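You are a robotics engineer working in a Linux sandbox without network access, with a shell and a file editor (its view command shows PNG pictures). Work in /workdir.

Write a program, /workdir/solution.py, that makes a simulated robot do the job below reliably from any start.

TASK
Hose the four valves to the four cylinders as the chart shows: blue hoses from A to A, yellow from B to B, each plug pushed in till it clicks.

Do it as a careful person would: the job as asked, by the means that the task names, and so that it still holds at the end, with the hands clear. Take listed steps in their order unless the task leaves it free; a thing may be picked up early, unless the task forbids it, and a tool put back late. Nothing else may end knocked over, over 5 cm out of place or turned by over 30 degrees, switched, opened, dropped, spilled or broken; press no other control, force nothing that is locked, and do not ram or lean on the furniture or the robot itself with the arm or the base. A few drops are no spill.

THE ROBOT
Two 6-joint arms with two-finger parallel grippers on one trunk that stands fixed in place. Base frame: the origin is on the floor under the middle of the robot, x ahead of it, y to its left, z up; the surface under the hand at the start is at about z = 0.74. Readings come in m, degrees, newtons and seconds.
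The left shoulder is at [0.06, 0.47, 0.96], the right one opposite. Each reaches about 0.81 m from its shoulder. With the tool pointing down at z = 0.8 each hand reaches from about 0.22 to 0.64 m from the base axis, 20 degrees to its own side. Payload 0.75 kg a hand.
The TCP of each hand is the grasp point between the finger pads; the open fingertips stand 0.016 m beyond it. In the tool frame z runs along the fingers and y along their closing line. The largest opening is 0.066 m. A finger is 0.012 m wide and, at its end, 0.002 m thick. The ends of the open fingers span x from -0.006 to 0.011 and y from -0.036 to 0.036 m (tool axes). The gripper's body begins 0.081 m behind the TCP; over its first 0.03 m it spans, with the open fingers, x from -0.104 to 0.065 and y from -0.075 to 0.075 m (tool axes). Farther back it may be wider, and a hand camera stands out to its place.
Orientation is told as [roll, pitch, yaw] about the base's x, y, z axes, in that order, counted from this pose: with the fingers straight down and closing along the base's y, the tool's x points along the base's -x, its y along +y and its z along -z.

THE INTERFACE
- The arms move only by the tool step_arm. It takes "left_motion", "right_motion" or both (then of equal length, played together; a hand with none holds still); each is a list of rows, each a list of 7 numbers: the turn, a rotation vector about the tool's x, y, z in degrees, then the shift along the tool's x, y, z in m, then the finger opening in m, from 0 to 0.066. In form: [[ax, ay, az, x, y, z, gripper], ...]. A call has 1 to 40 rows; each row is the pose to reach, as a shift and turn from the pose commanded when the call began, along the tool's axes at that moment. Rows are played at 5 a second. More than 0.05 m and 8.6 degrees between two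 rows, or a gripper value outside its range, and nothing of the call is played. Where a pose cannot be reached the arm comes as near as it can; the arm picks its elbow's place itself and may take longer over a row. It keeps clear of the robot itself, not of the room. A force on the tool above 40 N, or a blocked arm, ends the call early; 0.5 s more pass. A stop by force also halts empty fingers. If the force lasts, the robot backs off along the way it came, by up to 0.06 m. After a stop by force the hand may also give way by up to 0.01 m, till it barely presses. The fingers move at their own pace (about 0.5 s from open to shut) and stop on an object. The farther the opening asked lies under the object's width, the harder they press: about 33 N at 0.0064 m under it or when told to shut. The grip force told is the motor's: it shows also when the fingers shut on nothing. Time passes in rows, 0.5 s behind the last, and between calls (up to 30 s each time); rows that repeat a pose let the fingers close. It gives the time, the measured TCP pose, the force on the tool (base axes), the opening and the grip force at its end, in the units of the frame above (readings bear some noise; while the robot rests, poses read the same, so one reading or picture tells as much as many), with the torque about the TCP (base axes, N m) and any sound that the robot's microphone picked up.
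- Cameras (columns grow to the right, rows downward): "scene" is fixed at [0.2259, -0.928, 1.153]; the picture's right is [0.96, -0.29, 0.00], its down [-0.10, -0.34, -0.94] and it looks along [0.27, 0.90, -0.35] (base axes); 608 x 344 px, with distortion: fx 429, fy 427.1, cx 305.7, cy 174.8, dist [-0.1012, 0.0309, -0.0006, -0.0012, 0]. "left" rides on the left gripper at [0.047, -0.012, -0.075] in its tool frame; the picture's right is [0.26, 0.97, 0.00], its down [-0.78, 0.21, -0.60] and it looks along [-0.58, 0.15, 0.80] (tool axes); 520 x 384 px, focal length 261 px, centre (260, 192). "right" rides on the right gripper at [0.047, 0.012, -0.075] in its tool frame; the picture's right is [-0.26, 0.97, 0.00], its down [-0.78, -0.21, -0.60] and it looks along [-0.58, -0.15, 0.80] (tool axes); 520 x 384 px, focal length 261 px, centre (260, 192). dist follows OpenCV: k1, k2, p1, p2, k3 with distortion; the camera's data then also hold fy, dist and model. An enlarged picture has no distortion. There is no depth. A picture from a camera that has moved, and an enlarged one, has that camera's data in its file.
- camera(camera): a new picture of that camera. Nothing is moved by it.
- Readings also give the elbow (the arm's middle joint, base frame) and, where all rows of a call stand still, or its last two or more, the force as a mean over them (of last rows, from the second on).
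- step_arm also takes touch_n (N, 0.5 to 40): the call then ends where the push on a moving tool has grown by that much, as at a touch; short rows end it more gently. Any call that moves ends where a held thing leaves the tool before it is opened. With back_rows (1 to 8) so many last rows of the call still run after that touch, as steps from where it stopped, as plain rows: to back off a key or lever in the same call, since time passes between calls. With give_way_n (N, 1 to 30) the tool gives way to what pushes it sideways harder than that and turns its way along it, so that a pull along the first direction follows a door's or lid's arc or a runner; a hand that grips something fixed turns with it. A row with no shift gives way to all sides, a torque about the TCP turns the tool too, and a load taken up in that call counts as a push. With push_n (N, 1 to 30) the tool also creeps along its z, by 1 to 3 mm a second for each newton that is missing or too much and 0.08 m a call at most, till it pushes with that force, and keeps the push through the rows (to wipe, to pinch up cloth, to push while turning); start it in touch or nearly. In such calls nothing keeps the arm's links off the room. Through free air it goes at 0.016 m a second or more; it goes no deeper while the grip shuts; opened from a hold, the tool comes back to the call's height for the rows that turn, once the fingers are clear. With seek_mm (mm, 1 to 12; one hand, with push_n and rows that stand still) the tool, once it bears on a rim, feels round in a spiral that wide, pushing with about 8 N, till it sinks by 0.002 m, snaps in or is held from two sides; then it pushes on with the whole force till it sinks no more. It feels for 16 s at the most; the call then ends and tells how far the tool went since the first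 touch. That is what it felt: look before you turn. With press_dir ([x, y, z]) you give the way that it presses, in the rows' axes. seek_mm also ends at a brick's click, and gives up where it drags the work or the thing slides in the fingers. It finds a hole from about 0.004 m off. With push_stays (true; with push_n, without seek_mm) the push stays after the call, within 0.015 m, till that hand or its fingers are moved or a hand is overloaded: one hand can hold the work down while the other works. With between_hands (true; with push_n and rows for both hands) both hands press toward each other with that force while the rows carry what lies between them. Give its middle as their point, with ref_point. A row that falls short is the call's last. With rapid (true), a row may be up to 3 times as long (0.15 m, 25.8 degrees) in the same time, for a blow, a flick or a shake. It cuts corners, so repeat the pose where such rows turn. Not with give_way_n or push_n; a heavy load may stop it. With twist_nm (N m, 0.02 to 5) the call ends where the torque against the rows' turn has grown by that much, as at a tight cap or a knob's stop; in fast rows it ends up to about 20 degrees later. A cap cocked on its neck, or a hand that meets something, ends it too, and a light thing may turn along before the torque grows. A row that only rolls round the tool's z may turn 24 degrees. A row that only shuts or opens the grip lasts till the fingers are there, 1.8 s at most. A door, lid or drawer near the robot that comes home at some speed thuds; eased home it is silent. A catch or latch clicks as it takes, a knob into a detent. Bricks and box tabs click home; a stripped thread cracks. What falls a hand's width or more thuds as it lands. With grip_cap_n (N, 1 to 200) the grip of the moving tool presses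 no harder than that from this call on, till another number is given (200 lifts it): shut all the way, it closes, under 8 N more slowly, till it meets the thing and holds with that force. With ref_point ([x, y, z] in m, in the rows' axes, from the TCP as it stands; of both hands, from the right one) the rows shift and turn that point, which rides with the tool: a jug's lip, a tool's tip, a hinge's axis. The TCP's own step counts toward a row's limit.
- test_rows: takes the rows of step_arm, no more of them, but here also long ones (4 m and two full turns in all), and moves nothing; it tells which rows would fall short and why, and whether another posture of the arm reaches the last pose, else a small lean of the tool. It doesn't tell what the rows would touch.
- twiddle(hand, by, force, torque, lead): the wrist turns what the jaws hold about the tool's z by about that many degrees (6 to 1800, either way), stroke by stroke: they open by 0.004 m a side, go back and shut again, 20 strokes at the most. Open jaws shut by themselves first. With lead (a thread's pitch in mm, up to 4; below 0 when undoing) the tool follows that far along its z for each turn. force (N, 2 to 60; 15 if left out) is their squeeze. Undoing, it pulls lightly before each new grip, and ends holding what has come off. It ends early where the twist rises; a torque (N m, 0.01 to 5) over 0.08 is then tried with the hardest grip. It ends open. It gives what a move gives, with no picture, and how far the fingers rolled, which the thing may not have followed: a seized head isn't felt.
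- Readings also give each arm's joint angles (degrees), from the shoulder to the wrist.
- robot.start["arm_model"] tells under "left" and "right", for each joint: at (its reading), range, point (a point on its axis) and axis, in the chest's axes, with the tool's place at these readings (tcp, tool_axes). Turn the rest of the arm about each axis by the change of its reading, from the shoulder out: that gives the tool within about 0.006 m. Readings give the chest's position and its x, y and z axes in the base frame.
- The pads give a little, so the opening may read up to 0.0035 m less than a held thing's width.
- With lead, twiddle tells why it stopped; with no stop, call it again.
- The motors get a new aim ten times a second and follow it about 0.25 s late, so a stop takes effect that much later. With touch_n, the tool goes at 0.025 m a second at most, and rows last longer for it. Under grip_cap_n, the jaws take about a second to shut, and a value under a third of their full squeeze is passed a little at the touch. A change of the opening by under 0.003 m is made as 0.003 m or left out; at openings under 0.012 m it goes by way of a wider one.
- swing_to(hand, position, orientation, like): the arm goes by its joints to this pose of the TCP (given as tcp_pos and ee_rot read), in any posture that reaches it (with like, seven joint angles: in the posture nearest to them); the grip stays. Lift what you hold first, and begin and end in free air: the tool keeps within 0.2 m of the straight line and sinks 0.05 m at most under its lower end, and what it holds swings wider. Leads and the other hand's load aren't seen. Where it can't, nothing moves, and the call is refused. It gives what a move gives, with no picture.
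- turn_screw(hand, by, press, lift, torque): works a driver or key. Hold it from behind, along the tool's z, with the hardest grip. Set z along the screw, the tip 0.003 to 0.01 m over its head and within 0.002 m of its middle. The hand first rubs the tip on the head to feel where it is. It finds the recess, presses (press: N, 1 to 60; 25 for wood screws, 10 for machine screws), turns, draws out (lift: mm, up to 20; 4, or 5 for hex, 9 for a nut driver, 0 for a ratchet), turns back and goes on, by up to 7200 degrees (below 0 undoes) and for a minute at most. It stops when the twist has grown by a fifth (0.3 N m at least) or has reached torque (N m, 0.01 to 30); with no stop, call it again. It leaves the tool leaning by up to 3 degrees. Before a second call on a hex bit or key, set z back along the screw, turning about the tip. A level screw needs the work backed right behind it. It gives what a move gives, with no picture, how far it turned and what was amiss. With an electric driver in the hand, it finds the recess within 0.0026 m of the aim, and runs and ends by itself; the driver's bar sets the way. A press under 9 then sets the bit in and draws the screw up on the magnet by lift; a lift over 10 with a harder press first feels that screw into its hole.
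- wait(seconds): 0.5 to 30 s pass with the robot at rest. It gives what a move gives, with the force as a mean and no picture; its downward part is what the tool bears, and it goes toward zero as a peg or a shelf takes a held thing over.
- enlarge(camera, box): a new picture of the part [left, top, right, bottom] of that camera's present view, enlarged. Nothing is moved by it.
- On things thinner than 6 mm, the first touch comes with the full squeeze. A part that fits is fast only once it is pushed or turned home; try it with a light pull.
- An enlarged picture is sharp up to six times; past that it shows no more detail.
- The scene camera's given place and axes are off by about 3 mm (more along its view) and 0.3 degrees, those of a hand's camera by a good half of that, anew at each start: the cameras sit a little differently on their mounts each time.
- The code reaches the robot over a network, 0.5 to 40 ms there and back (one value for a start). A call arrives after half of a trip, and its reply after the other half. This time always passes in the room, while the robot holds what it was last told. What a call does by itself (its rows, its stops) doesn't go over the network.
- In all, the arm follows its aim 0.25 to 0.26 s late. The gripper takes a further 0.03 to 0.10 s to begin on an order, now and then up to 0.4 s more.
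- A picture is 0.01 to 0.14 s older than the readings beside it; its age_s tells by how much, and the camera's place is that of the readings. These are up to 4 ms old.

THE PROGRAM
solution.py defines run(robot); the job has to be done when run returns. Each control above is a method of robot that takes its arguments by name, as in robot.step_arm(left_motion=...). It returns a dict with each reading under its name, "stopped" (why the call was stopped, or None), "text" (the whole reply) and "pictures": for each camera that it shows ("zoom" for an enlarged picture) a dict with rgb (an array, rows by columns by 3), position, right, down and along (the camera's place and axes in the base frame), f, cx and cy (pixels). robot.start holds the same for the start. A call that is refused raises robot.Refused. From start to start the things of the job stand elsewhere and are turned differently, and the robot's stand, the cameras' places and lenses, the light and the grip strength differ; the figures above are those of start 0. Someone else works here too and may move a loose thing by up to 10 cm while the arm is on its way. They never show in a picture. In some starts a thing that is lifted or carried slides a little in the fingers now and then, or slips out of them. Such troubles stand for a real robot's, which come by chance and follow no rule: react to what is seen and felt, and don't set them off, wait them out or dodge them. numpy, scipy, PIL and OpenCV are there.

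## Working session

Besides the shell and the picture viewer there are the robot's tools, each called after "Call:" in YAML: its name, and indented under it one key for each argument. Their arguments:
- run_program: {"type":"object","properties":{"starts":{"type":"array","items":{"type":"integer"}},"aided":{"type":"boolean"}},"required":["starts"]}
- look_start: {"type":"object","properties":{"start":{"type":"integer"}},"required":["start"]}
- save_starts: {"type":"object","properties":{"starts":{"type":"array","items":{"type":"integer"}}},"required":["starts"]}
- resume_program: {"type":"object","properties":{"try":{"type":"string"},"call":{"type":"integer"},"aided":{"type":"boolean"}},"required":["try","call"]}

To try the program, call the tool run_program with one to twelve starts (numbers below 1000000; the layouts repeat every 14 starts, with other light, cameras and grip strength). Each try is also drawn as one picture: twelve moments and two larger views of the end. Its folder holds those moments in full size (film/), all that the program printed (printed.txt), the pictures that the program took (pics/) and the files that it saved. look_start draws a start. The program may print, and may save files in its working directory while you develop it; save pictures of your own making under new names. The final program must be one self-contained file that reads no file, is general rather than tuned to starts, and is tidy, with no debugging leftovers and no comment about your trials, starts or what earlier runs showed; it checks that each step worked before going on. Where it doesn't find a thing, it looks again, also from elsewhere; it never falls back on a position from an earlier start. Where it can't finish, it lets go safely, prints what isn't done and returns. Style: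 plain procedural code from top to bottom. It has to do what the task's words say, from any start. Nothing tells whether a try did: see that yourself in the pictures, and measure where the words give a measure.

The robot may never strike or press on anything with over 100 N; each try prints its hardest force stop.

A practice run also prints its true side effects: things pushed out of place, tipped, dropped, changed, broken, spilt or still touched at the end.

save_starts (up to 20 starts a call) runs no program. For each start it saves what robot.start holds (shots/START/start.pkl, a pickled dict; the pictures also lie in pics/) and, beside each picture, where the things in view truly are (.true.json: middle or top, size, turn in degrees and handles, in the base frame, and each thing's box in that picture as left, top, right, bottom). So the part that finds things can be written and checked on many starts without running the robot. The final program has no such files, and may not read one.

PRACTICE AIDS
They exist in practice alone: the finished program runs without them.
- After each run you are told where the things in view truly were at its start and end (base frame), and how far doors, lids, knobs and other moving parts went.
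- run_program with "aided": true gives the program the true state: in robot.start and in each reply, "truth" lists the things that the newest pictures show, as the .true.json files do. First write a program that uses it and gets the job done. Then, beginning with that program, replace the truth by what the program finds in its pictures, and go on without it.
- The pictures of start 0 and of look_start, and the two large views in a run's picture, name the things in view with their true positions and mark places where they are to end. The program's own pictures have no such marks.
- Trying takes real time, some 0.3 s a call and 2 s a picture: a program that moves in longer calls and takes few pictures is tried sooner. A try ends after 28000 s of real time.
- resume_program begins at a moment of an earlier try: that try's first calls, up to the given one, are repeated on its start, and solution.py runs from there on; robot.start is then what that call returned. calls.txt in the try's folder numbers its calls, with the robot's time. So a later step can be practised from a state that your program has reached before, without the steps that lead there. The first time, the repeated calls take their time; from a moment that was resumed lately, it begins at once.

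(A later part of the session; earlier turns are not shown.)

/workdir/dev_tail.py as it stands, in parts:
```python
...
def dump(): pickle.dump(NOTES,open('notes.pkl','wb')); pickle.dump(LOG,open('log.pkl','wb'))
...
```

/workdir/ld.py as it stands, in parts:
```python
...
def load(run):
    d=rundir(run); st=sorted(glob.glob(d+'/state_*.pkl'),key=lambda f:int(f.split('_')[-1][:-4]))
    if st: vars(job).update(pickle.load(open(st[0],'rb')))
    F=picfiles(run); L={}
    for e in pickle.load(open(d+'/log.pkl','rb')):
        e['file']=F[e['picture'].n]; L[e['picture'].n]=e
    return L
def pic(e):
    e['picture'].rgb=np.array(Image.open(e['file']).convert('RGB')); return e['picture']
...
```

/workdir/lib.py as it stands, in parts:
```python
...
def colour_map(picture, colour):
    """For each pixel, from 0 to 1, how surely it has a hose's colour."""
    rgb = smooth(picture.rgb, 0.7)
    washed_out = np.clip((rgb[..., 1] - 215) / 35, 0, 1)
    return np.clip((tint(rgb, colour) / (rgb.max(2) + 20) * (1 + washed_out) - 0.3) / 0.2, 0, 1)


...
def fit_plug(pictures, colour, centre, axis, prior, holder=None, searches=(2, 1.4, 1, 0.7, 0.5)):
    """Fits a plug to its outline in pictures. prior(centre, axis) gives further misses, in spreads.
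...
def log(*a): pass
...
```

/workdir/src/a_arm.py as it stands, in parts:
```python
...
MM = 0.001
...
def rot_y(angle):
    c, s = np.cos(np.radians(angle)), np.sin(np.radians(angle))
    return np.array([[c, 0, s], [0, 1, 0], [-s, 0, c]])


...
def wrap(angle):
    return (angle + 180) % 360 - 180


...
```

View /workdir/m.png

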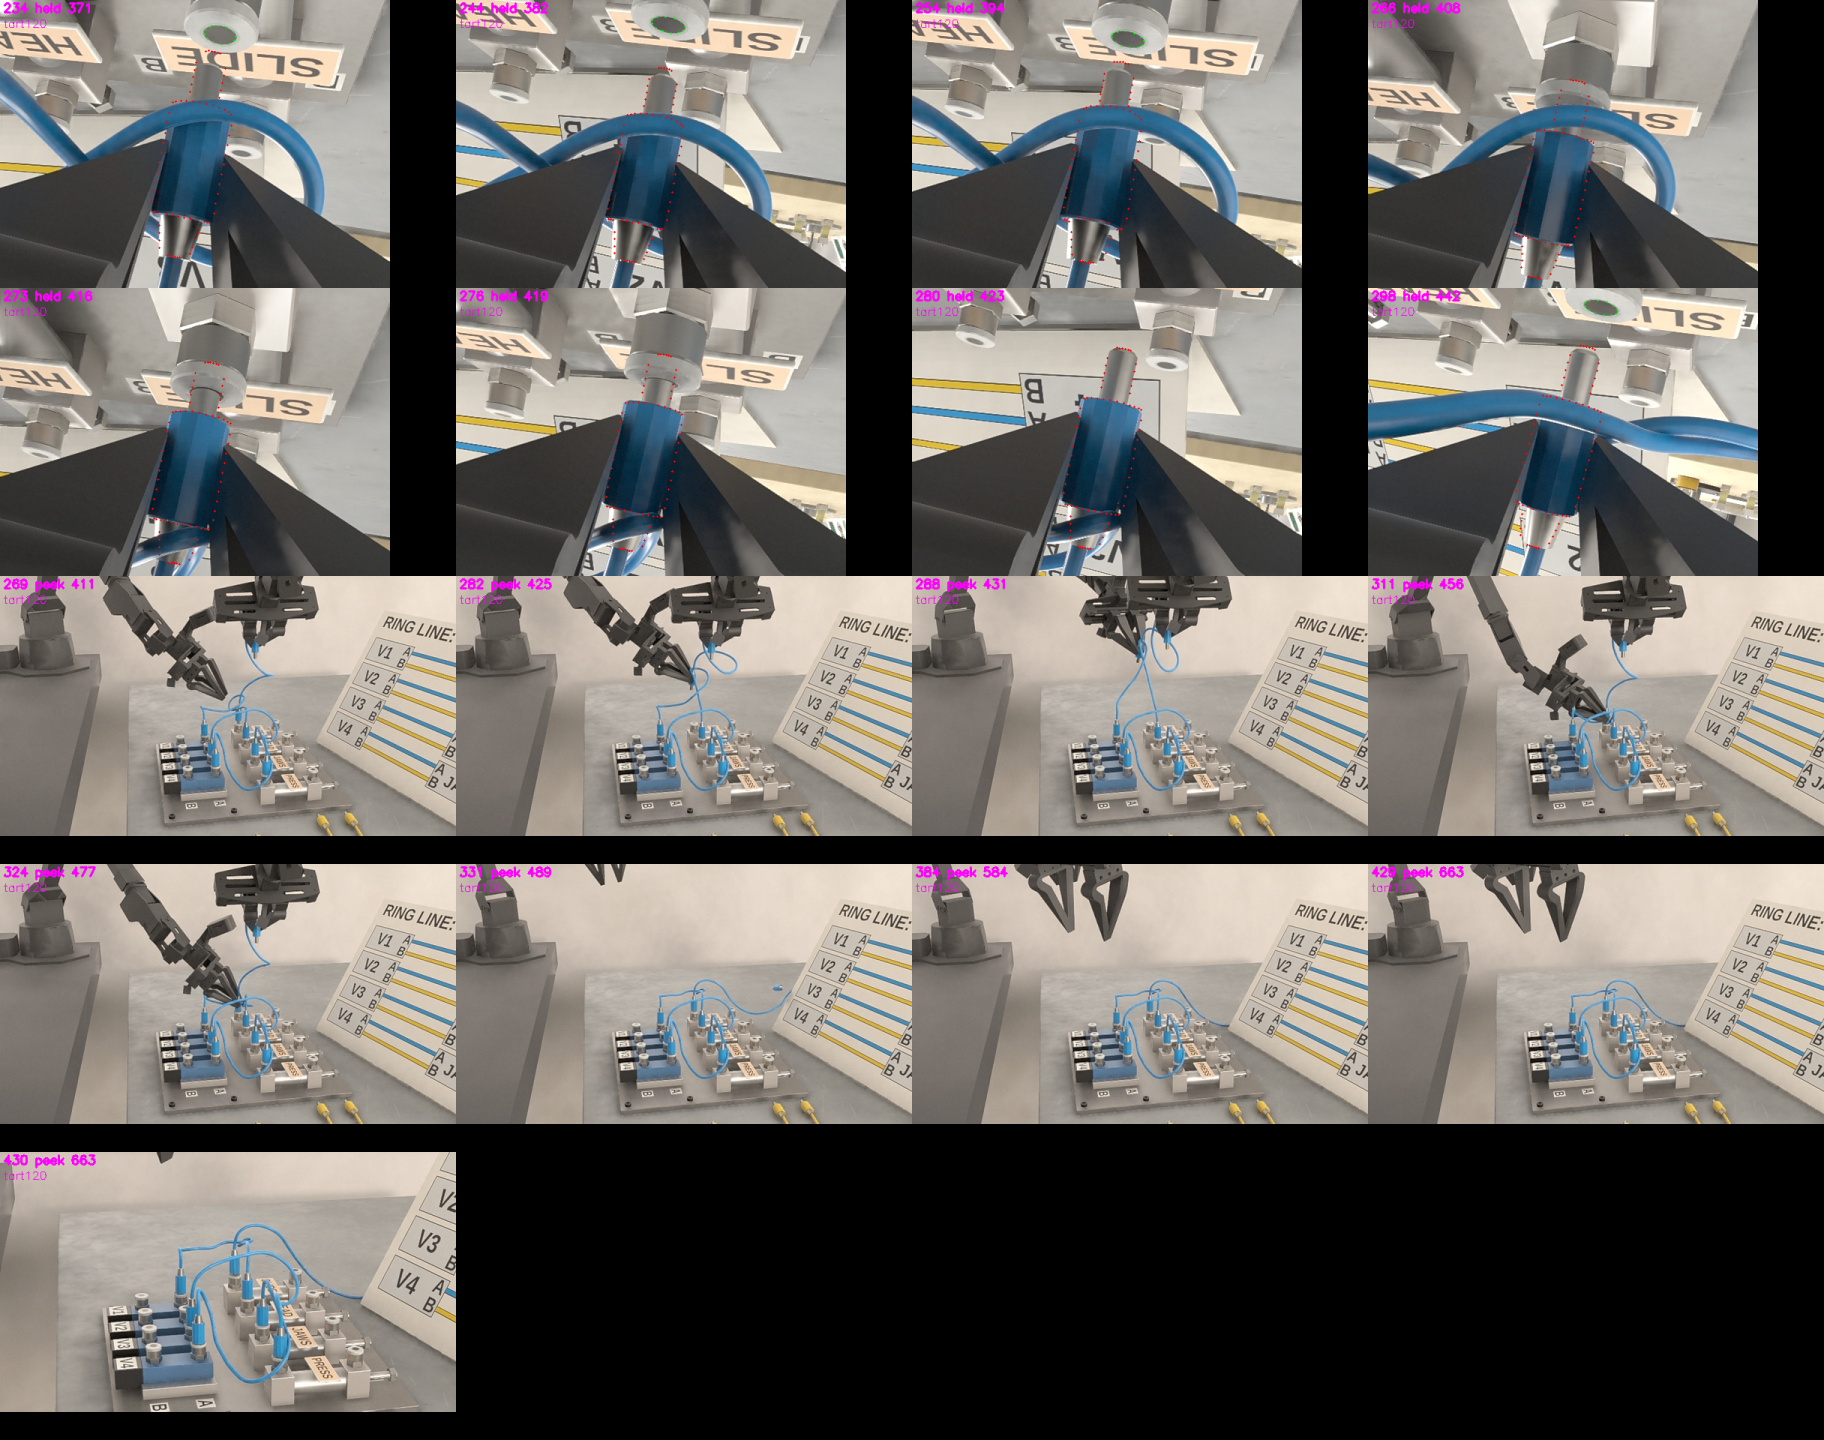

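```bash
cd /workdir; cat src/c_plug.py; cat dev_tail.py | head -30
```

```text
# ---------------------------------------------------------------- plugs in pictures

# A plug is given by the middle of its coloured sleeve and its axis, which points to the steel stem.
SLEEVE_RADIUS, SLEEVE_HALF, STEM_END = np.array([6.4, 11, 22]) * MM
HOLE_RADIUS = 3.5 * MM
SLEEVE_SIDE, COLOUR_EDGE, STEEL = range(3)
# Flanks as (from, to, radius there, radius there, points, kind); in mm along the axis.
FLANKS = ((-9, 9, 6.4, 6.4, 10, SLEEVE_SIDE), (14, 20, 3, 3, 5, STEEL), (-13.5, -18, 4.03, 3.19, 4, STEEL))


def tint(rgb, colour):
    r, g, b = np.moveaxis(rgb, -1, 0)
    return b - r if colour == "blue" else np.minimum(r, 1.25 * g) - b


def colour_map(picture, colour):
    """For each pixel, from 0 to 1, how surely it has a hose's colour."""
    rgb = smooth(picture.rgb, 0.7)
    washed_out = np.clip((rgb[..., 1] - 215) / 35, 0, 1)
    return np.clip((tint(rgb, colour) / (rgb.max(2) + 20) * (1 + washed_out) - 0.3) / 0.2, 0, 1)


def in_fingers(points, width):
    """Which points, in the tool frame, lie inside the fingers."""
    x, y, back = points[..., 0], np.abs(points[..., 1]) - width / 2, 16.5 * MM - points[..., 2]
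    return (back > 0) & (y > -0.5 * MM) & (y < 3 * MM + 0.43 * back) & (np.abs(x - 2.5 * MM) < 5.5 * MM + 0.25 * back)


def outline(eye, centre, axis):
    """Points, tangents, outward directions and kinds along a plug's outline as seen from the eye."""
    height = (eye - centre) @ axis
    distance = np.linalg.norm(eye - centre - axis * height)
    front = unit(eye - centre - axis * height)
    across = np.cross(axis, front)
    rows = []
    for start, end, first, last, count, kind in FLANKS:
        for station, radius in zip(np.linspace(start, end, count) * MM, np.linspace(first, last, count) * MM):
            k = min(radius / distance, 1)
            rows += [(centre + station * axis + radius * (side * np.sqrt(1 - k * k) * across + k * front),
                      axis, side * across, kind) for side in (-1, 1)]
    rim, ends, middle = np.linspace(-66, 66, 12), np.r_[-75:-45:10, 55:85:10], np.linspace(-40, 40, 6)
    arcs = [(10.7, 6.43, rim, 1, COLOUR_EDGE)] if height < SLEEVE_HALF else [(11, 6.1, 180 + ends, 1, COLOUR_EDGE)]
    if height > -SLEEVE_HALF:
        arcs += [(-11, 6.1, rim, -1, COLOUR_EDGE)]
    else:
        arcs += [(-11, 6.1, 180 + ends, -1, COLOUR_EDGE), (-11, 4.5, middle, -1, COLOUR_EDGE)]
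    arcs += [(-19, 3, middle * 0.6, 1, COLOUR_EDGE) if height > -19 * MM else (-19, 2, middle, 1, COLOUR_EDGE),
             (22, 2.2, middle + 180 * (height > STEM_END), 1, STEEL)]
    for station, radius, angles, facing, kind in arcs:
        rows += [(centre + station * MM * axis + radius * MM * (np.sin(a) * across + np.cos(a) * front),
                  np.cos(a) * across - np.sin(a) * front, facing * axis, kind) for a in np.radians(angles)]
    return [np.array(column) for column in zip(*rows)]


def plug_edges(picture, layers, centre, axis, search, holder):
    """Outline points of a plug with the edges that the picture shows near them."""
    eye = picture.camera[0]
    points, tangents, outwards, kinds = outline(eye, centre, axis)
    per_metre = picture.f / np.linalg.norm(centre - eye)
    trust = np.array([0.3, 0.4, 0.25 if search < 1.1 * MM else 0.01])
    search = max(2, search * per_metre)
    pixels = project(picture, points)
    normals = unit(project(picture, points + 1e-5 * tangents) - pixels)[:, ::-1] * [1, -1]
    normals *= np.sign(((project(picture, points + 1e-5 * outwards) - pixels) * normals).sum(1))[:, None]
    steps = np.arange(-search - 1.5, search + 1.6, 0.5)
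    strip = sample(layers, pixels[:, None] + steps[None, :, None] * normals[:, None])
    drop, steps, rows = strip[:, :-4] - strip[:, 4:], steps[2:-2], np.arange(len(points))
    steel = (kinds == STEEL)[:, None]
    slope = np.where(steel, np.abs(drop[..., 1]), drop[..., 0])
    score = np.where(steel, slope / (strip[..., 1].max(1, keepdims=True) + 20), drop[..., 2])
    best = (score * (1 - 0.5 * (steps / search) ** 2)).argmax(1)
    weights = np.clip((score[rows, best] - 0.03) / 0.1, 0, 1) * trust[kinds]
    best = np.where(np.abs(np.arange(len(steps)) - best[:, None]) <= 2, slope, -np.inf).argmax(1)
    best = np.clip(best, 1, len(steps) - 2)
    offsets = steps[best] + 0.5 * peak_offset(*(slope[rows, best + k] for k in (-1, 0, 1)))
    shown = inside(picture, pixels, 2)
    if holder:
        p, R = holder
        sight = points[:, None] + unit(eye - points)[:, None] * np.linspace(0, 0.02, 11)[:, None]
        shown &= ~in_fingers((sight - p) @ R, 2 * SLEEVE_RADIUS).any(1)
    return SimpleNamespace(picture=picture, points=points[shown], normals=normals[shown], kinds=kinds[shown],
                           goals=(pixels + normals * offsets[:, None])[shown], weights=weights[shown],
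                           search=search, noise=max(0.5, 0.1 * MM * per_metre), per_metre=per_metre)


def fit_plug(pictures, colour, centre, axis, prior, holder=None, searches=(2, 1.4, 1, 0.7, 0.5)):
    """Fits a plug to its outline in pictures. prior(centre, axis) gives further misses, in spreads.

    Also gives the share of the outline that fits."""
    def moved(x):
        R = rot(x[3:5] @ hinges)
        return centre + x[:3] * MM, R @ axis, R

    def misses(x):
        c, a, R = moved(x)
        girth = 0.12 * MM * x[5]  # the sleeve has facets, so its width changes as it rolls
        return np.concatenate([(((project(e.picture, c + (e.points - centre) @ R.T) - e.goals) * e.normals).sum(1)
                                + girth * e.per_metre * (e.kinds == SLEEVE_SIDE)) / e.noise for e in edges]
                              + [prior(c, a), x[5:]])

    blurred = [smooth(picture.rgb, 0.8) for picture in pictures]
    layers = [np.dstack([tint(rgb, colour), rgb.mean(2), tint(rgb, colour) / (rgb.max(2) + 20)]) for rgb in blurred]
    for search in searches:
        edges = [plug_edges(picture, layer, centre, axis, search * MM, holder)
                 for picture, layer in zip(pictures, layers)]
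        clear = np.concatenate([e.weights for e in edges])
        width = np.concatenate([np.full(len(e.points), e.search / e.noise) for e in edges])
        hinges, x = np.linalg.svd(axis[None])[2][1:], np.zeros(6)
        for spread in (0.7, 0.7, 0.4, 0.4):
            miss = misses(x)
            J = np.stack([(misses(x + d) - miss) / 1e-3 for d in 1e-3 * np.eye(6)], 1)
            weights = np.ones(len(miss))
            weights[:len(clear)] = clear / (1 + (miss[:len(clear)] / (width * spread)) ** 2) ** 2
            x -= np.linalg.solve(J.T @ (J * weights[:, None]) + 1e-4 * np.eye(6), J.T @ (weights * miss))
        centre, axis, _ = moved(x)
    fitting = (np.abs(miss[:len(clear)]) < 2.5) & (clear > 0.03)
    job.edges = edges  #DEV
    return centre, axis, fitting.sum() / max(len(fitting), 20)


def fit_hole(picture, port):
    """Where the hole of a port lies near its expected place, and the share of its rim that shows.

    The hole's floor is shiny, so it may look darker or brighter than the collar."""
    image = np.log(smooth(picture.rgb, 1).mean(2) + 15)
    radial = np.array([level(a) for a in range(0, 360, 10)])
    per_mm = picture.f * MM / np.linalg.norm(port - picture.camera[0])
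    rim, collar = (project(picture, port + radius * radial) for radius in (HOLE_RADIUS, 1.5 * HOLE_RADIUS))
    normals = unit(np.roll(rim, 1, 0) - np.roll(rim, -1, 0))[:, ::-1] * [1, -1]

    def contrast(pixels):
        return np.abs(sample(image, pixels + 0.2 * per_mm * normals) - sample(image, pixels - 0.2 * per_mm * normals))

    shifts = np.array(list(itertools.product(np.arange(-2.4, 2.5, 0.15), repeat=2)))[:, None] * per_mm
    on_rim, on_collar = (np.tanh(contrast(ring + shifts) / 0.06).mean(1) for ring in (rim, collar))
    shift = shifts[(on_rim - 0.5 * on_collar).argmax(), 0]
    steps = np.linspace(-0.5, 0.5, 41) * per_mm
    strength = contrast(rim + shift + steps[:, None, None] * normals)
    peaks = np.maximum(strength - 0.7 * strength.max(0), 1e-9)
    offsets, A = steps @ peaks / peaks.sum(0), np.c_[normals, np.ones(len(rim))]
    clear = np.clip(strength.max(0) / 0.03 - 0.7, 0, 1) * inside(picture, rim + shift, 3)
    found = least_squares(lambda x: np.r_[clear * (A @ x - offsets), 0.1 * x], np.zeros(3), loss="cauchy",
                          f_scale=0.1 * per_mm)
    sight = unit(rays(picture, (project(picture, port) + shift + found.x[:2])[None])[0])
    share = np.mean((clear > 0.5) & (np.abs(found.fun[:-3]) < 0.16 * per_mm))
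    return picture.camera[0] + sight * ((port - picture.camera[0]) @ sight), share


def silhouette(picture, centre, axis, start, end, radius):
    across = unit(np.cross(axis, centre - picture.camera[0]))
    a = np.arange(16)[:, None] * np.pi / 8
    ring = radius * (np.cos(a) * across + np.sin(a) * np.cross(axis, across))
    ends = np.r_[centre + start * axis + ring, centre + end * axis + ring]
    return cv2.convexHull(project(picture, ends).astype(np.float32))[:, 0]


def spot_plug(picture, colour, centre, axis, radius, turns=(0,), scales=(1,)):
    """The best match of a plug's silhouette within a radius of where it is expected: score, centre, axis."""
    eye, look = picture.camera
    depth = (centre - eye) @ look[:, 2]
    shrink = min(1, depth / picture.f / MM)
    found = cv2.resize(colour_map(picture, colour), None, fx=shrink, fy=shrink, interpolation=cv2.INTER_AREA)
    expected = project(picture, centre)
    pixels = (np.dstack(np.meshgrid(*map(np.arange, found.shape[::-1]))) + 0.5) / shrink
    off = np.linalg.norm(pixels - expected, axis=2) * depth / (radius * picture.f)
    best = (-np.inf, centre, axis)
    for scale, angle in itertools.product(scales, turns):
        c, a, half = eye + (centre - eye) * scale, rot(unit(centre - eye) * angle) @ axis, int(45 / min(scale, 1))
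        masks = []
        for part in np.array([(-11, 11, 6.5), (-13.5, 13.5, 9), (-20, 20, 3), (-28, -22, 2)]) * MM:
            masks.append(np.zeros((2 * half + 1,) * 2, np.uint8))
            corners = (silhouette(picture, c, a, *part) - expected) * shrink + half
            cv2.fillConvexPoly(masks[-1], np.int32(corners * 16), 255, cv2.LINE_AA, 4)
        sleeve, halo, steel, hose = np.float32(masks)
        parts = sleeve, np.maximum(halo - sleeve, 0), np.maximum(steel - sleeve, 0), hose
        template = sum(weight * part / max(part.sum(), 255) for weight, part in zip((1, -0.7, -0.3, 0.15), parts))
        score = cv2.filter2D(found, -1, template, borderType=cv2.BORDER_CONSTANT)
        score = np.where(off < 1, score - 0.1 * off ** 2, -9)
        at = np.unravel_index(score.argmax(), score.shape)
        if score[at] > best[0]:
            best = score[at], eye + rays(picture, pixels[at][None])[0] * depth * scale, a
    return best


def lying(centre, axis):
    """The prior for a plug that lies on the table."""
    return np.array([(centre[2] - on_plate(0, 0, 0)[2] - SLEEVE_RADIUS) / (0.7 * MM), axis[2] / 0.03])


def tail_lead(picture, found, centre, axis):
    """How much more the hose's colour runs on behind a plug than in front of it."""
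    along, across = np.meshgrid(np.arange(22, 42) * MM, np.arange(-2, 3) * MM)
    sideways = unit(np.cross(axis, centre - picture.camera[0]))
    behind, ahead = (sample(found, project(picture, centre + way * along[..., None] * axis
                                           + across[..., None] * sideways)).max(0).mean() for way in (-1, 1))
    return behind - ahead


def clutter(picture, found, centre, axis, room):
    """How much hose lies within `room` of a lying plug, where the fingers would come down."""
    along, across = np.meshgrid(np.arange(-room, room - 13 * MM, MM), np.arange(0.01, room + MM / 2, MM))
    return np.mean([sample(found, project(picture, centre + along[..., None] * axis
                                          + side * across[..., None] * np.cross(UP, axis))) for side in (-1, 1)])


def plugs_on_table(picture, colour):
    xs, ys = np.arange(0.1, 0.95, MM), np.arange(-0.7, 0.7, MM)
    ground = np.stack(np.meshgrid(xs, ys, [on_plate(0, 0, 0)[2] + SLEEVE_RADIUS], indexing="ij"), -1)[:, :, 0]
    pixels, local = project(picture, ground), (ground - job.plate[0]) @ job.plate[1] / MM
    free = (np.abs(local[..., 1]) > PLATE_HALF_WIDTH - 25) | (local[..., 0] < 0) | (local[..., 0] > PLATE_LENGTH)
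    found = colour_map(picture, colour)
    thick = cv2.blur(sample(found, pixels) * inside(picture, pixels) * free, (9, 9)) > 0.85
    _, _, stats, middles = cv2.connectedComponentsWithStats(np.uint8(thick))
    plugs = []
    for j, i in np.rint(middles[1:][stats[1:, 4] >= 15]).astype(int):
        score, centre, axis = spot_plug(picture, colour, ground[i, j], level(0), 0.008, range(0, 180, 15))
        sight = centre - picture.camera[0]
        centre, axis, _ = fit_plug([picture], colour, centre, unit(axis - sight * axis[2] / sight[2]), lying)
        lead = tail_lead(picture, found, centre, axis)
        centre, axis, share = fit_plug([picture], colour, centre, axis if lead > 0 else -axis, lying)
        dbg('  plug', np.round(centre, 3), round(azimuth_of(axis)), round(score, 2), round(share, 2), round(lead, 2))  #DEV
        if score > 0.5 and share > 0.5 and abs(lead) > 0.15:
            by_plate = abs(local[i, j, 1]) < PLATE_HALF_WIDTH + 18 and 0 < local[i, j, 0] < PLATE_LENGTH
            doubt = (clutter(picture, found, centre, axis, 0.022) + 0.1 * by_plate
                     + 0.2 * max(0, 0.7 - abs(lead)) + max(0, 0.72 - share) + max(0, 0.7 - score))
            along, across, _ = np.abs((ground[thick] - centre) @ rot_z(azimuth_of(axis))).T
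            neighbours = ground[thick][((along > 0.014) | (across > 0.007)) & (np.hypot(along, across) < 0.045)]
            plugs.append(SimpleNamespace(centre=centre, axis=axis, doubt=doubt, neighbours=neighbours, picture=picture))
    return plugs


import pickle, time, os
np.set_printoptions(precision=4, suppress=True, linewidth=160)
LOG=[]; NOTES=[]; SETBACKS=[]
class Spy:
    def __init__(s,r,n=0): s.r=r; s.n=n; s.start=r.start; s.Refused=r.Refused
    def __getattr__(s,name):
        def f(**k):
            s.n+=1
            return getattr(s.r,name)(**k)
        return f
def dbg(*a):
    with open('dev.log','a') as f: print(getattr(job.robot,'n',0),job.reply['time_s'],*a,file=f)
def describe(hand):
    if job.arm[hand].plug is None: return 'slant 0',np.zeros(3)
    centre, axis = job.arm[hand].plug
    slant = np.degrees(np.arctan2(axis[0], axis[2]))
    return 'slant %.0f'%slant, ((centre - held_at(slant)[0]) @ rot_y(slant) / MM).round(1)
def save(name):
    pickle.dump({k: v for k, v in vars(job).items() if k not in ('robot', 'reply', 'edges')}, open(name, 'wb'))
def restore(robot):
    import base64
    vars(job).update(pickle.loads(base64.b64decode(STATE))); job.robot=Spy(robot,STATE_N); job.reply=robot.start
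    for h in HANDS:
        if not hasattr(job.arm[h],'lens'): job.arm[h].lens=SimpleNamespace(f=260.9,centre=np.array([260.,192.]),size=np.array([520,384]))
def log(kind,hand,picture,colour,c,a):
    P=SimpleNamespace(**{k:v for k,v in vars(picture).items() if k!='rgb'}); P.sum=int(picture.rgb.sum())
    LOG.append(dict(kind=kind,hand=hand,picture=P,colour=colour,c=c,a=a,pose=pose(hand),t=job.reply['time_s'],plate=job.plate,plug=job.arm[hand].plug,opening=opening(hand)))
def peek(P,half):
```

```bash
cd /workdir && python3 ld.py 3 1.2 038_start120:234,254,266,273,276,280,284,291,298
```

```text
(no output)
```

View /workdir/m.png

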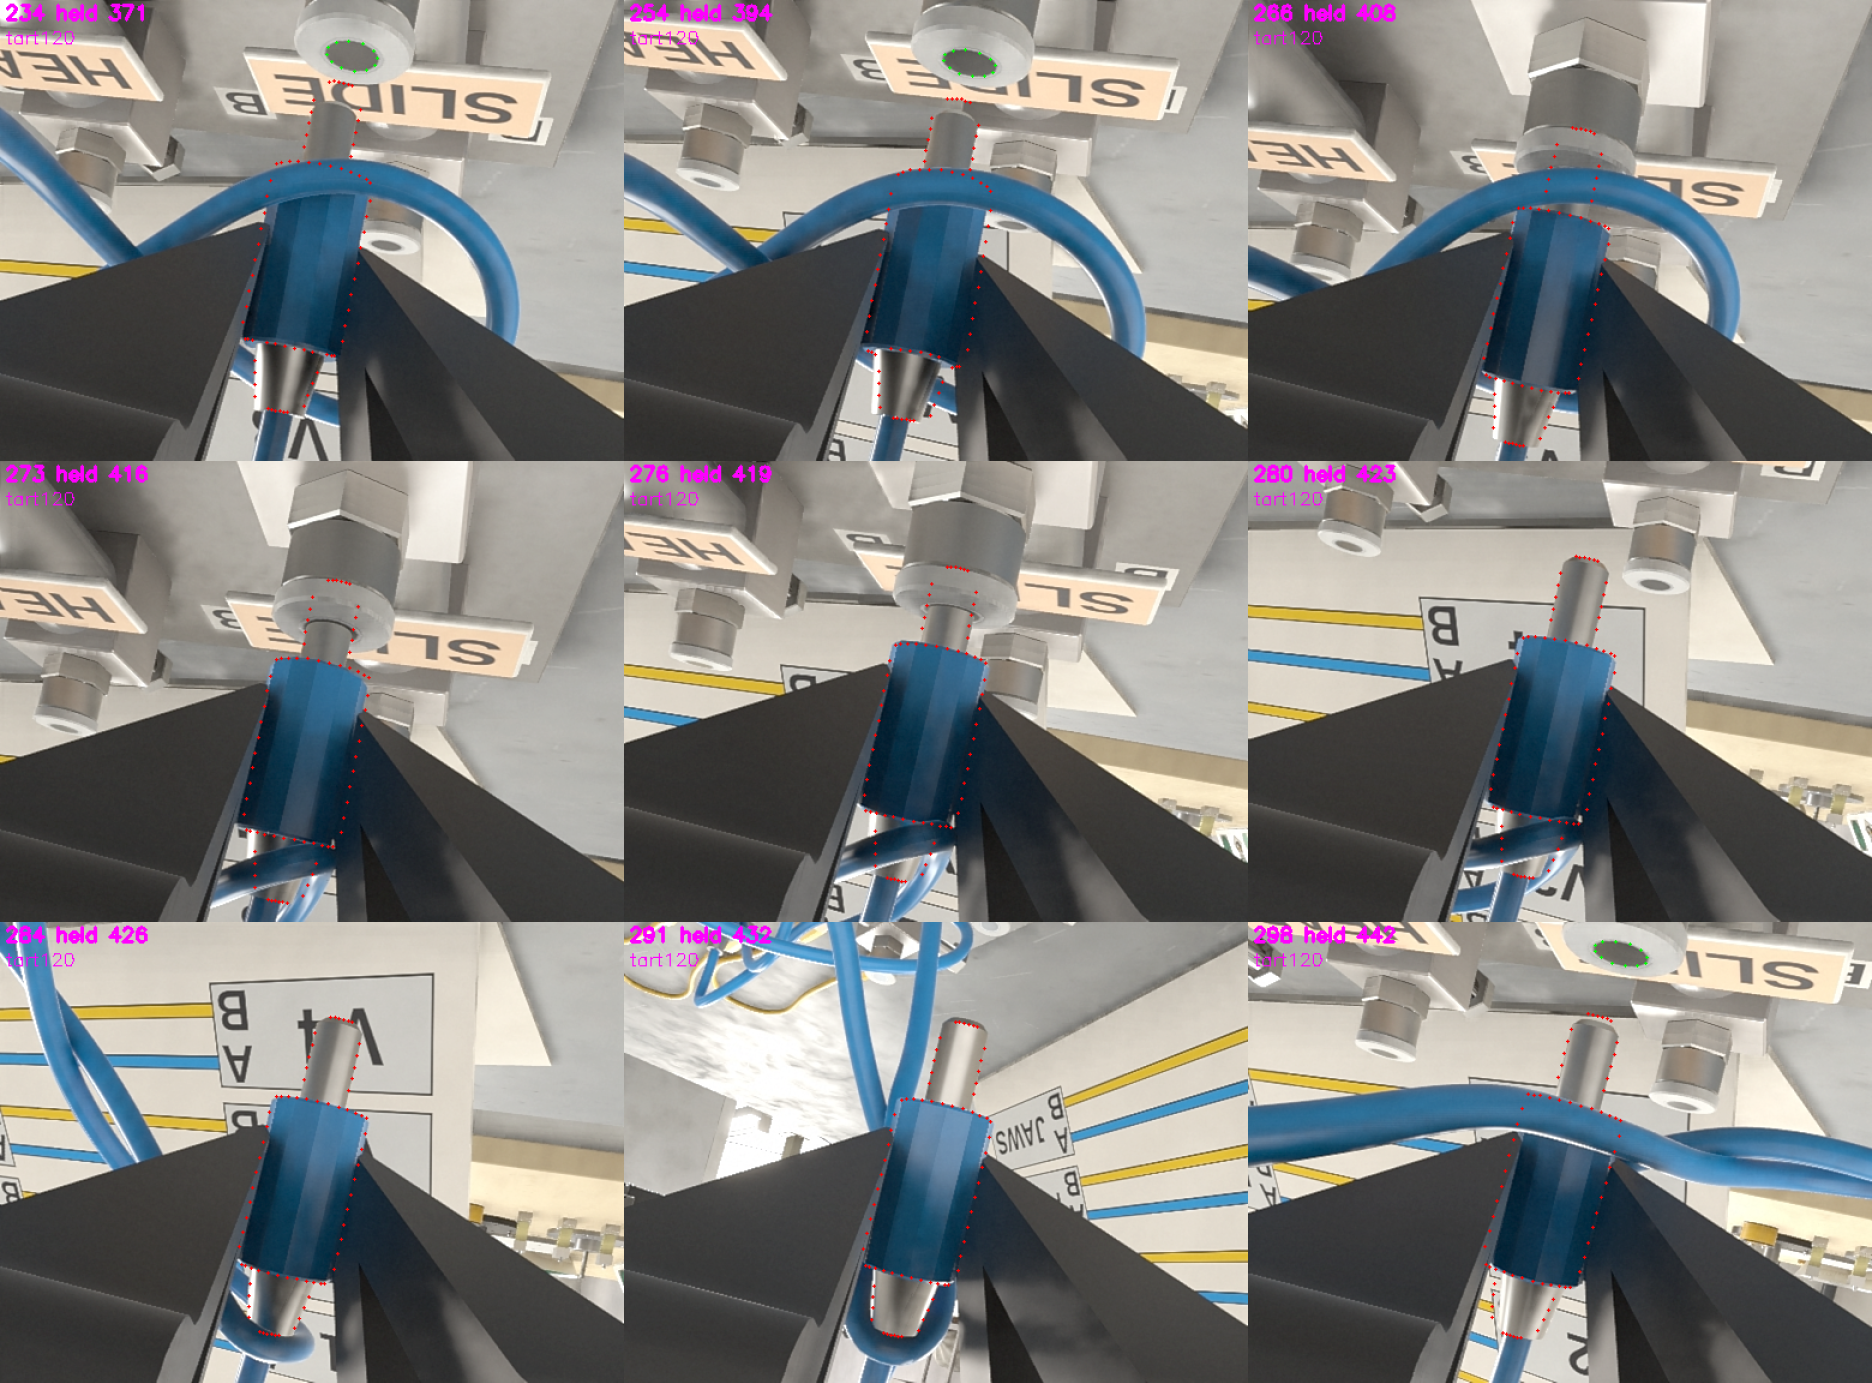

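```bash
cd /workdir && cat > t_h.py <<'E'
from ld import *
import re
rows=[]
for d in sorted(glob.glob('runs/0[23][2489]_start*')):
    if not os.path.exists(d+'/log.pkl') or d[5:8] not in ('029','032','034','038'): continue
    try: LG=pickle.load(open(d+'/log.pkl','rb'))
    except Exception as e: print(d,e); continue
    sh={}
    for l in open(d+'/dev.log'):
        w=l.split()
        if len(w)>4 and w[2]=='held': sh[int(w[0])]=float(w[4])
    for e in LG:
        if e['kind']=='held' and e['plug'] is not None:
            p,R=e['pose']; c0,a0=e['plug']; c,a=R.T@(e['c']-p),R.T@e['a']
            sl=lambda a:np.degrees(np.arctan2(a[0],a[2]))
            rows.append((d[5:],e['picture'].n,'port' in e,sh.get(e['picture'].n,0),wrap(sl(a)-sl(a0)),*((c-c0)@rot_y(sl(a0))/MM),e['colour']))
pickle.dump(rows,open('held.pkl','wb'))
H=[r for r in rows if r[2]]
print(len(rows),len(H))
S=np.array([r[3:8] for r in H])
for lo,hi in ((0,.6),(.6,.7),(.7,.75),(.75,.8),(.8,.85),(.85,.9),(.9,1.1)):
    m=(S[:,0]>=lo)&(S[:,0]<hi)
    if m.any(): print(lo,hi,m.sum(),'tilt med/90/max',np.percentile(np.abs(S[m,1]),[50,90,100]).round(1),'along',np.percentile(np.abs(S[m,4]),[50,90,100]).round(1),'across',np.percentile(np.abs(S[m,2]),[50,90,100]).round(1))
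for r in H:
    if abs(r[4])>4 or abs(r[7])>1.5: print(r[0],r[1],np.round(r[3:8],2),r[8])
E
python3 t_h.py
```

```text
2381 790
0 0.6 4 tilt med/90/max [2.8 4.9 5.4] along [0.1 0.6 0.8] across [1.  4.5 5.9]
0.6 0.7 13 tilt med/90/max [1.7 5.4 8.5] along [0.6 1.6 2.8] across [0.9 3.2 5.2]
0.7 0.75 15 tilt med/90/max [1.  3.9 5.7] along [0.2 0.7 1.3] across [0.9 1.6 2.3]
0.75 0.8 16 tilt med/90/max [0.7 3.7 5.9] along [0.3 0.9 1.4] across [0.2 0.6 6. ]
0.8 0.85 72 tilt med/90/max [0.9 2.6 6.2] along [0.3 0.7 1.2] across [0.3 0.9 3.2]
0.85 0.9 184 tilt med/90/max [0.8 2.  5.9] along [0.3 0.7 3.2] across [0.3 0.7 6.2]
0.9 1.1 486 tilt med/90/max [0.8 1.6 8.9] along [0.3 0.7 1.3] across [0.3 0.7 2.3]
029_start70 410 [ 0.88  4.73  0.56 -0.81  0.26] yellow
029_start74 142 [ 0.86  4.32  1.38  0.09 -0.02] blue
029_start75 369 [ 0.64 -0.94  2.71  0.95 -1.66] yellow
032_start80 130 [ 0.67  5.42  2.48  0.31 -0.02] blue
032_start80 140 [ 0.81 -5.62 -3.2   0.64 -0.49] blue
032_start88 130 [0.91 8.92 0.59 0.3  0.73] blue
032_start95 470 [ 0.83  4.2  -0.99 -0.68 -0.24] yellow
034_start104 192 [0.72 5.66 0.02 0.88 0.49] blue
034_start104 451 [ 0.87  4.23  0.36  0.12 -0.57] yellow
034_start107 338 [ 0.67 -1.73  5.23 -0.69 -2.78] yellow
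034_start107 348 [ 0.89  2.11 -6.19  0.82  3.2 ] yellow
034_start108 130 [ 0.93  4.69 -1.47  0.86  0.27] blue
034_start109 196 [ 0.86  5.9   0.87 -1.31  0.87] blue
034_start110 439 [0.84 4.06 0.48 0.24 0.05] yellow
038_start119 225 [ 0.88  4.09  0.48 -0.28 -0.38] blue
038_start120 234 [ 0.66  8.5   2.61 -0.12  0.6 ] blue
038_start120 254 [ 0.67 -5.09  3.31 -0.37 -0.19] blue
038_start120 298 [ 0.74  4.66  1.85 -0.16  0.25] blue
038_start122 254 [ 0.88  4.32  0.63 -0.05 -0.14] blue
038_start122 457 [ 0.84  6.17 -0.06 -0.81  0.17] yellow
038_start124 235 [ 0.54 -5.44  5.93 -3.16 -0.83] blue
038_start124 245 [ 0.77  5.87 -5.97  1.5   1.39] blue
```

```bash
cd /workdir && cat > t_h2.py <<'E'
from ld import *
rows=pickle.load(open('held.pkl','rb'))
out=[];Ls={}
for r in rows:
    if r[3]>=0.86 and abs(r[4])<4: continue
    if r[0] not in Ls: Ls={r[0]:load(r[0])}
    e=Ls[r[0]][r[1]]; P=pic(e); p,R=e['pose']; c0,a0=p+R@e['plug'][0],R@e['plug'][1]
    c,a,s=fit_plug([P],e['colour'],c0,a0,lambda c,a:np.r_[(c-c0)/MM/0.25,np.degrees(a-a0)/0.4],(p,R),searches=(0.5,0.5))
    # hose beside the flanks
    found=np.maximum(colour_map(P,'blue'),colour_map(P,'yellow'))
    out.append((*r,s)); del P.rgb
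pickle.dump(out,open('held2.pkl','wb'))
E
time python3 t_h2.py; python3 - <<'E'
import sys; sys.path.insert(0,'/workdir')
from sim import *
O=pickle.load(open('/workdir/held2.pkl','rb'))
print(len(O))
for r in O:
    if r[2] and (abs(r[4])>3.5 or abs(r[7])>1.5 or r[3]<0.7): print(r[0],r[1],np.round(r[3:8],2),r[8],round(r[9],2))
E
```

```text
1110
029_start70 410 [ 0.88  4.73  0.56 -0.81  0.26] yellow 0.64
029_start72 130 [ 0.68  2.92  0.35 -0.34  1.14] blue 0.68
029_start73 471 [ 0.61  1.09 -0.95  0.02 -0.61] yellow 0.51
029_start74 142 [ 0.86  4.32  1.38  0.09 -0.02] blue 0.57
029_start75 369 [ 0.64 -0.94  2.71  0.95 -1.66] yellow 0.64
029_start77 406 [ 0.52  3.67 -0.88 -0.22  0.14] yellow 0.54
029_start77 443 [ 0.52  1.91 -0.79 -0.67  0.13] yellow 0.45
029_start82 290 [ 0.68 -1.08 -0.19  1.38  0.9 ] blue 0.22
032_start80 130 [ 0.67  5.42  2.48  0.31 -0.02] blue 0.46
032_start80 140 [ 0.81 -5.62 -3.2   0.64 -0.49] blue 0.5
032_start81 131 [ 0.61  1.89  0.65 -1.65  0.39] blue 0.34
032_start88 130 [0.91 8.92 0.59 0.3  0.73] blue 0.73
032_start95 137 [ 0.85  3.58  0.43  0.11 -0.97] blue 0.7
032_start95 470 [ 0.83  4.2  -0.99 -0.68 -0.24] yellow 0.66
034_start104 192 [0.72 5.66 0.02 0.88 0.49] blue 0.56
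034_start104 451 [ 0.87  4.23  0.36  0.12 -0.57] yellow 0.85
034_start106 233 [ 0.67 -1.33  0.78 -1.25 -0.54] blue 0.44
034_start106 260 [ 0.67  0.68 -0.72  0.16 -0.57] blue 0.63
034_start107 338 [ 0.67 -1.73  5.23 -0.69 -2.78] yellow 0.64
034_start108 130 [ 0.93  4.69 -1.47  0.86  0.27] blue 0.5
034_start109 196 [ 0.86  5.9   0.87 -1.31  0.87] blue 0.51
034_start110 98 [ 0.79 -3.82 -0.43 -1.82 -0.34] blue 0.34
034_start110 439 [0.84 4.06 0.48 0.24 0.05] yellow 0.94
034_start112 307 [ 0.59  1.33 -1.02 -0.25 -0.15] yellow 0.49
038_start118 222 [ 0.69 -1.33 -0.52  1.22  0.22] blue 0.43
038_start119 225 [ 0.88  4.09  0.48 -0.28 -0.38] blue 0.78
038_start119 260 [ 0.79  3.57  0.19  0.32 -0.26] blue 0.71
038_start120 234 [ 0.66  8.5   2.61 -0.12  0.6 ] blue 0.71
038_start120 244 [ 0.61 -2.74 -1.36  0.39 -0.36] blue 0.53
038_start120 254 [ 0.67 -5.09  3.31 -0.37 -0.19] blue 0.54
038_start120 298 [ 0.74  4.66  1.85 -0.16  0.25] blue 0.54
038_start122 254 [ 0.88  4.32  0.63 -0.05 -0.14] blue 0.75
038_start122 457 [ 0.84  6.17 -0.06 -0.81  0.17] yellow 0.44
038_start124 235 [ 0.54 -5.44  5.93 -3.16 -0.83] blue 0.41
038_start124 245 [ 0.77  5.87 -5.97  1.5   1.39] blue 0.42
real	0m48.576s
user	0m42.540s
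sys	0m3.478s
```

```bash
cd /workdir && for r in 034_start105 034_start106 038_start119; do echo $r; grep -n "HOSE" runs/$r/dev.log | head -4 | cut -c1-120; grep -B9 "go home\|find the hole" runs/$r/dev.log | cut -c1-150; done; grep HOSE runs/038_start120/dev.log
```

```text
034_start105
5:52 73.2 HOSE (('left', ('cylinder', 2, 'A'), 48), ('right', ('valve', 3, 'A'), 48))
47:105 163.0 HOSE (('left', ('valve', 0, 'A'), 48), ('right', ('cylinder', 1, 'A'), 48))
89:160 245.8 HOSE (('left', ('valve', 2, 'A'), 48), ('right', ('cylinder', 3, 'A'), 48))
124:211 329.5 HOSE (('left', ('cylinder', 0, 'A'), 48), ('right', ('valve', 1, 'A'), 48))
257 400.8 push 20 [ 1.7 -0.3 -9.2] [-3. -1. 26.] [-0.3  0.   0.1 -0.7 -0.4  0.5] 
258 401.9 push 25 [ 2.2 -0.2 -9.6] [-4. -5. 28.] [-0.4  0.1  0.  -0.8 -0.7  0.2] 
259 403.0 push 30 [  2.1  -0.4 -10. ] [-2. -7. 32.] [-0.5  0.1 -0.1 -0.3 -0.7 -0.1] 
260 404.1 push 34 [  2.1  -0.6 -10.6] [-0. -3. 34.] [-0.6  0.   0.  -0.3 -1.1  0.2] 
262 405.6 held right 0.65 [-0.6  0.  -1. ] [-1.5 -0.3  1.7] 0.0109
262 405.6 SEAT ('valve', 1, 'A')  [ 1.5  0.3 12.9] True
263 407.5 pull 8 [-0.6  0.1  1.1] [1.9, 9.7, -9.2] 
264 408.6 pull 16 [ 3.5  7.2 25.4] [0.2, 0.1, 0.5] 
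266 409.5 held right 0.82 [ 0.7  0.  -0.8] [ 2.2  0.1 -2.4] 0.0109
267 410.7 SETBACK the plug doesn't go home; a hose may lie under it
034_start106
5:52 72.4 HOSE (('left', ('cylinder', 2, 'A'), 48), ('right', ('valve', 3, 'A'), 48))
48:103 156.8 HOSE (('left', ('cylinder', 1, 'A'), 48), ('right', ('valve', 0, 'A'), 48))
89:155 241.5 HOSE (('left', ('valve', 2, 'A'), 48), ('right', ('cylinder', 3, 'A'), 48))
125:206 322.6 HOSE (('left', ('cylinder', 0, 'A'), 48), ('right', ('valve', 1, 'A'), 48))
241 378.2 push 34 [ 1.3  0.5 -9.9] [-7.  4. 36.] [-0.3  0.2 -0.1 -0.1 -0.5 -0.1] 
243 379.7 held left 0.7 [-1.1  0.1 -1.2] [ 0.5 -0.  -0.5] 0.0114
243 379.7 SEAT ('cylinder', 0, 'A')  [ 0.9 -0.6 13.3] True
244 381.4 pull 8 [-0.3 -0.3  0.4] [2.1, -2.8, -11.7] 
245 382.5 pull 16 [-0.3 -0.4  0.9] [0.3, -4.4, -20.2] 
246 383.6 pull 23 [-0.4 -0.6  1.2] [-2.7, 0.2, -25.7] 
247 384.8 pull 23 [ 0.9 -0.8  2.3] [-2.7, 2.9, -25.8] 
248 386.3 pull 23 [16.1 -9.9 52.9] [7.2, -8.7, -4.5] 
250 388.3 held left 0.8 [ 1.3 -0.1 -0.2] [ 3.2  0.8 -3.7] 0.0114
251 389.3 SETBACK the plug doesn't go home; a hose may lie under it
038_start119
5:52 76.7 HOSE (('left', ('cylinder', 2, 'A'), 48), ('right', ('valve', 3, 'A'), 48))
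49:113 178.4 HOSE (('left', ('valve', 0, 'A'), 48), ('right', ('cylinder', 1, 'A'), 48))
170:325 456.3 HOSE (('left', ('valve', 2, 'A'), 48), ('right', ('cylinder', 3, 'A'), 48))
204:375 539.3 HOSE (('left', ('cylinder', 0, 'A'), 48), ('right', ('valve', 1, 'A'), 48))
212 321.0 try -1.3 [-1.6  0.3  1.9] [-0.9  0.7 -0.4] [-0.2  1.2 -0.6] [-2. -2. 14.]
215 323.4 held right 0.95 [ 0.1  0.2 -0.1] [ 1.3  0.3 -2.2] 0.0115
215 323.4 hole 1.0 [ 0.   0.1 -0. ]
218 327.1 try 0 [ 1.1 -0.9  3.3] [ 2.   0.6 -0. ] [ 2.3  0.8 -0.5] [-3. -6. 16.]
222 331.8 try 0 [-0.3  0.3  3. ] [2.1 1.2 1.5] [ 2.5  0.  -1. ] [-1.  0. 14.]
225 334.3 held right 0.88 [-0.1 -0.3 -0.6] [ 1.8  0.1 -3.6] 0.0115
225 334.3 hole 1.0 [0.1 0.1 0.3]
228 337.9 try 0.7 [ 1.6 -1.7  2.7] [2.4 0.2 1. ] [ 3.2 -0.2 -0.4] [ -5. -10.  17.]
232 342.6 try -0.7 [ 0.7 -0.4  3.3] [1.3 0.  1. ] [ 2.1 -0.5 -0.7] [ -6. -10.  19.]
233 343.8 SETBACK the stem doesn't find the hole
--
293 416.2 plug_in right ('cylinder', 1, 'A') 0.744837995772804 25 ('slant 0', array([0., 0., 0.]))
297 426.0 closed right 0.0115 ('slant 48', array([3.8, 0. , 1.3]))
298 426.0 held right 0.88 [-1.1 -0.  -1.2] [ 1.9 -0.8 -2.2] 0.0115
299 427.1 push 14 [ 2.7 -0.2 -7. ] [-3. -2. 20.] [-0.2  0.  -0.6  0.8 -0.1 -0.9] 
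301 428.5 held right 0.8 [ 0.1  0.  -1.3] [ 2.1  0.1 -2.7] 0.0112
301 428.5 SEAT ('cylinder', 1, 'A')  [ 1.3  0.6 15.9] True
302 429.6 pull 8 [-0.4  0.   0.4] [4.8, 9.0, -14.1] 
303 430.8 pull 16 [ 5.   7.5 29.7] [0.1, 0.2, -3.5] 
305 431.9 held right 0.8 [-0.1 -0.   0.1] [ 0.   0.1 -0. ] 0.0112
306 433.1 SETBACK the plug doesn't go home; a hose may lie under it
52 74.2 HOSE (('left', ('cylinder', 2, 'A'), 48), ('right', ('valve', 3, 'A'), 48))
102 158.8 HOSE (('left', ('cylinder', 1, 'A'), 48), ('right', ('valve', 0, 'A'), 48))
153 240.8 HOSE (('left', ('valve', 2, 'A'), 48), ('right', ('cylinder', 3, 'A'), 48))
207 325.1 HOSE (('left', ('cylinder', 0, 'A'), 48), ('right', ('valve', 1, 'A'), 48))
```

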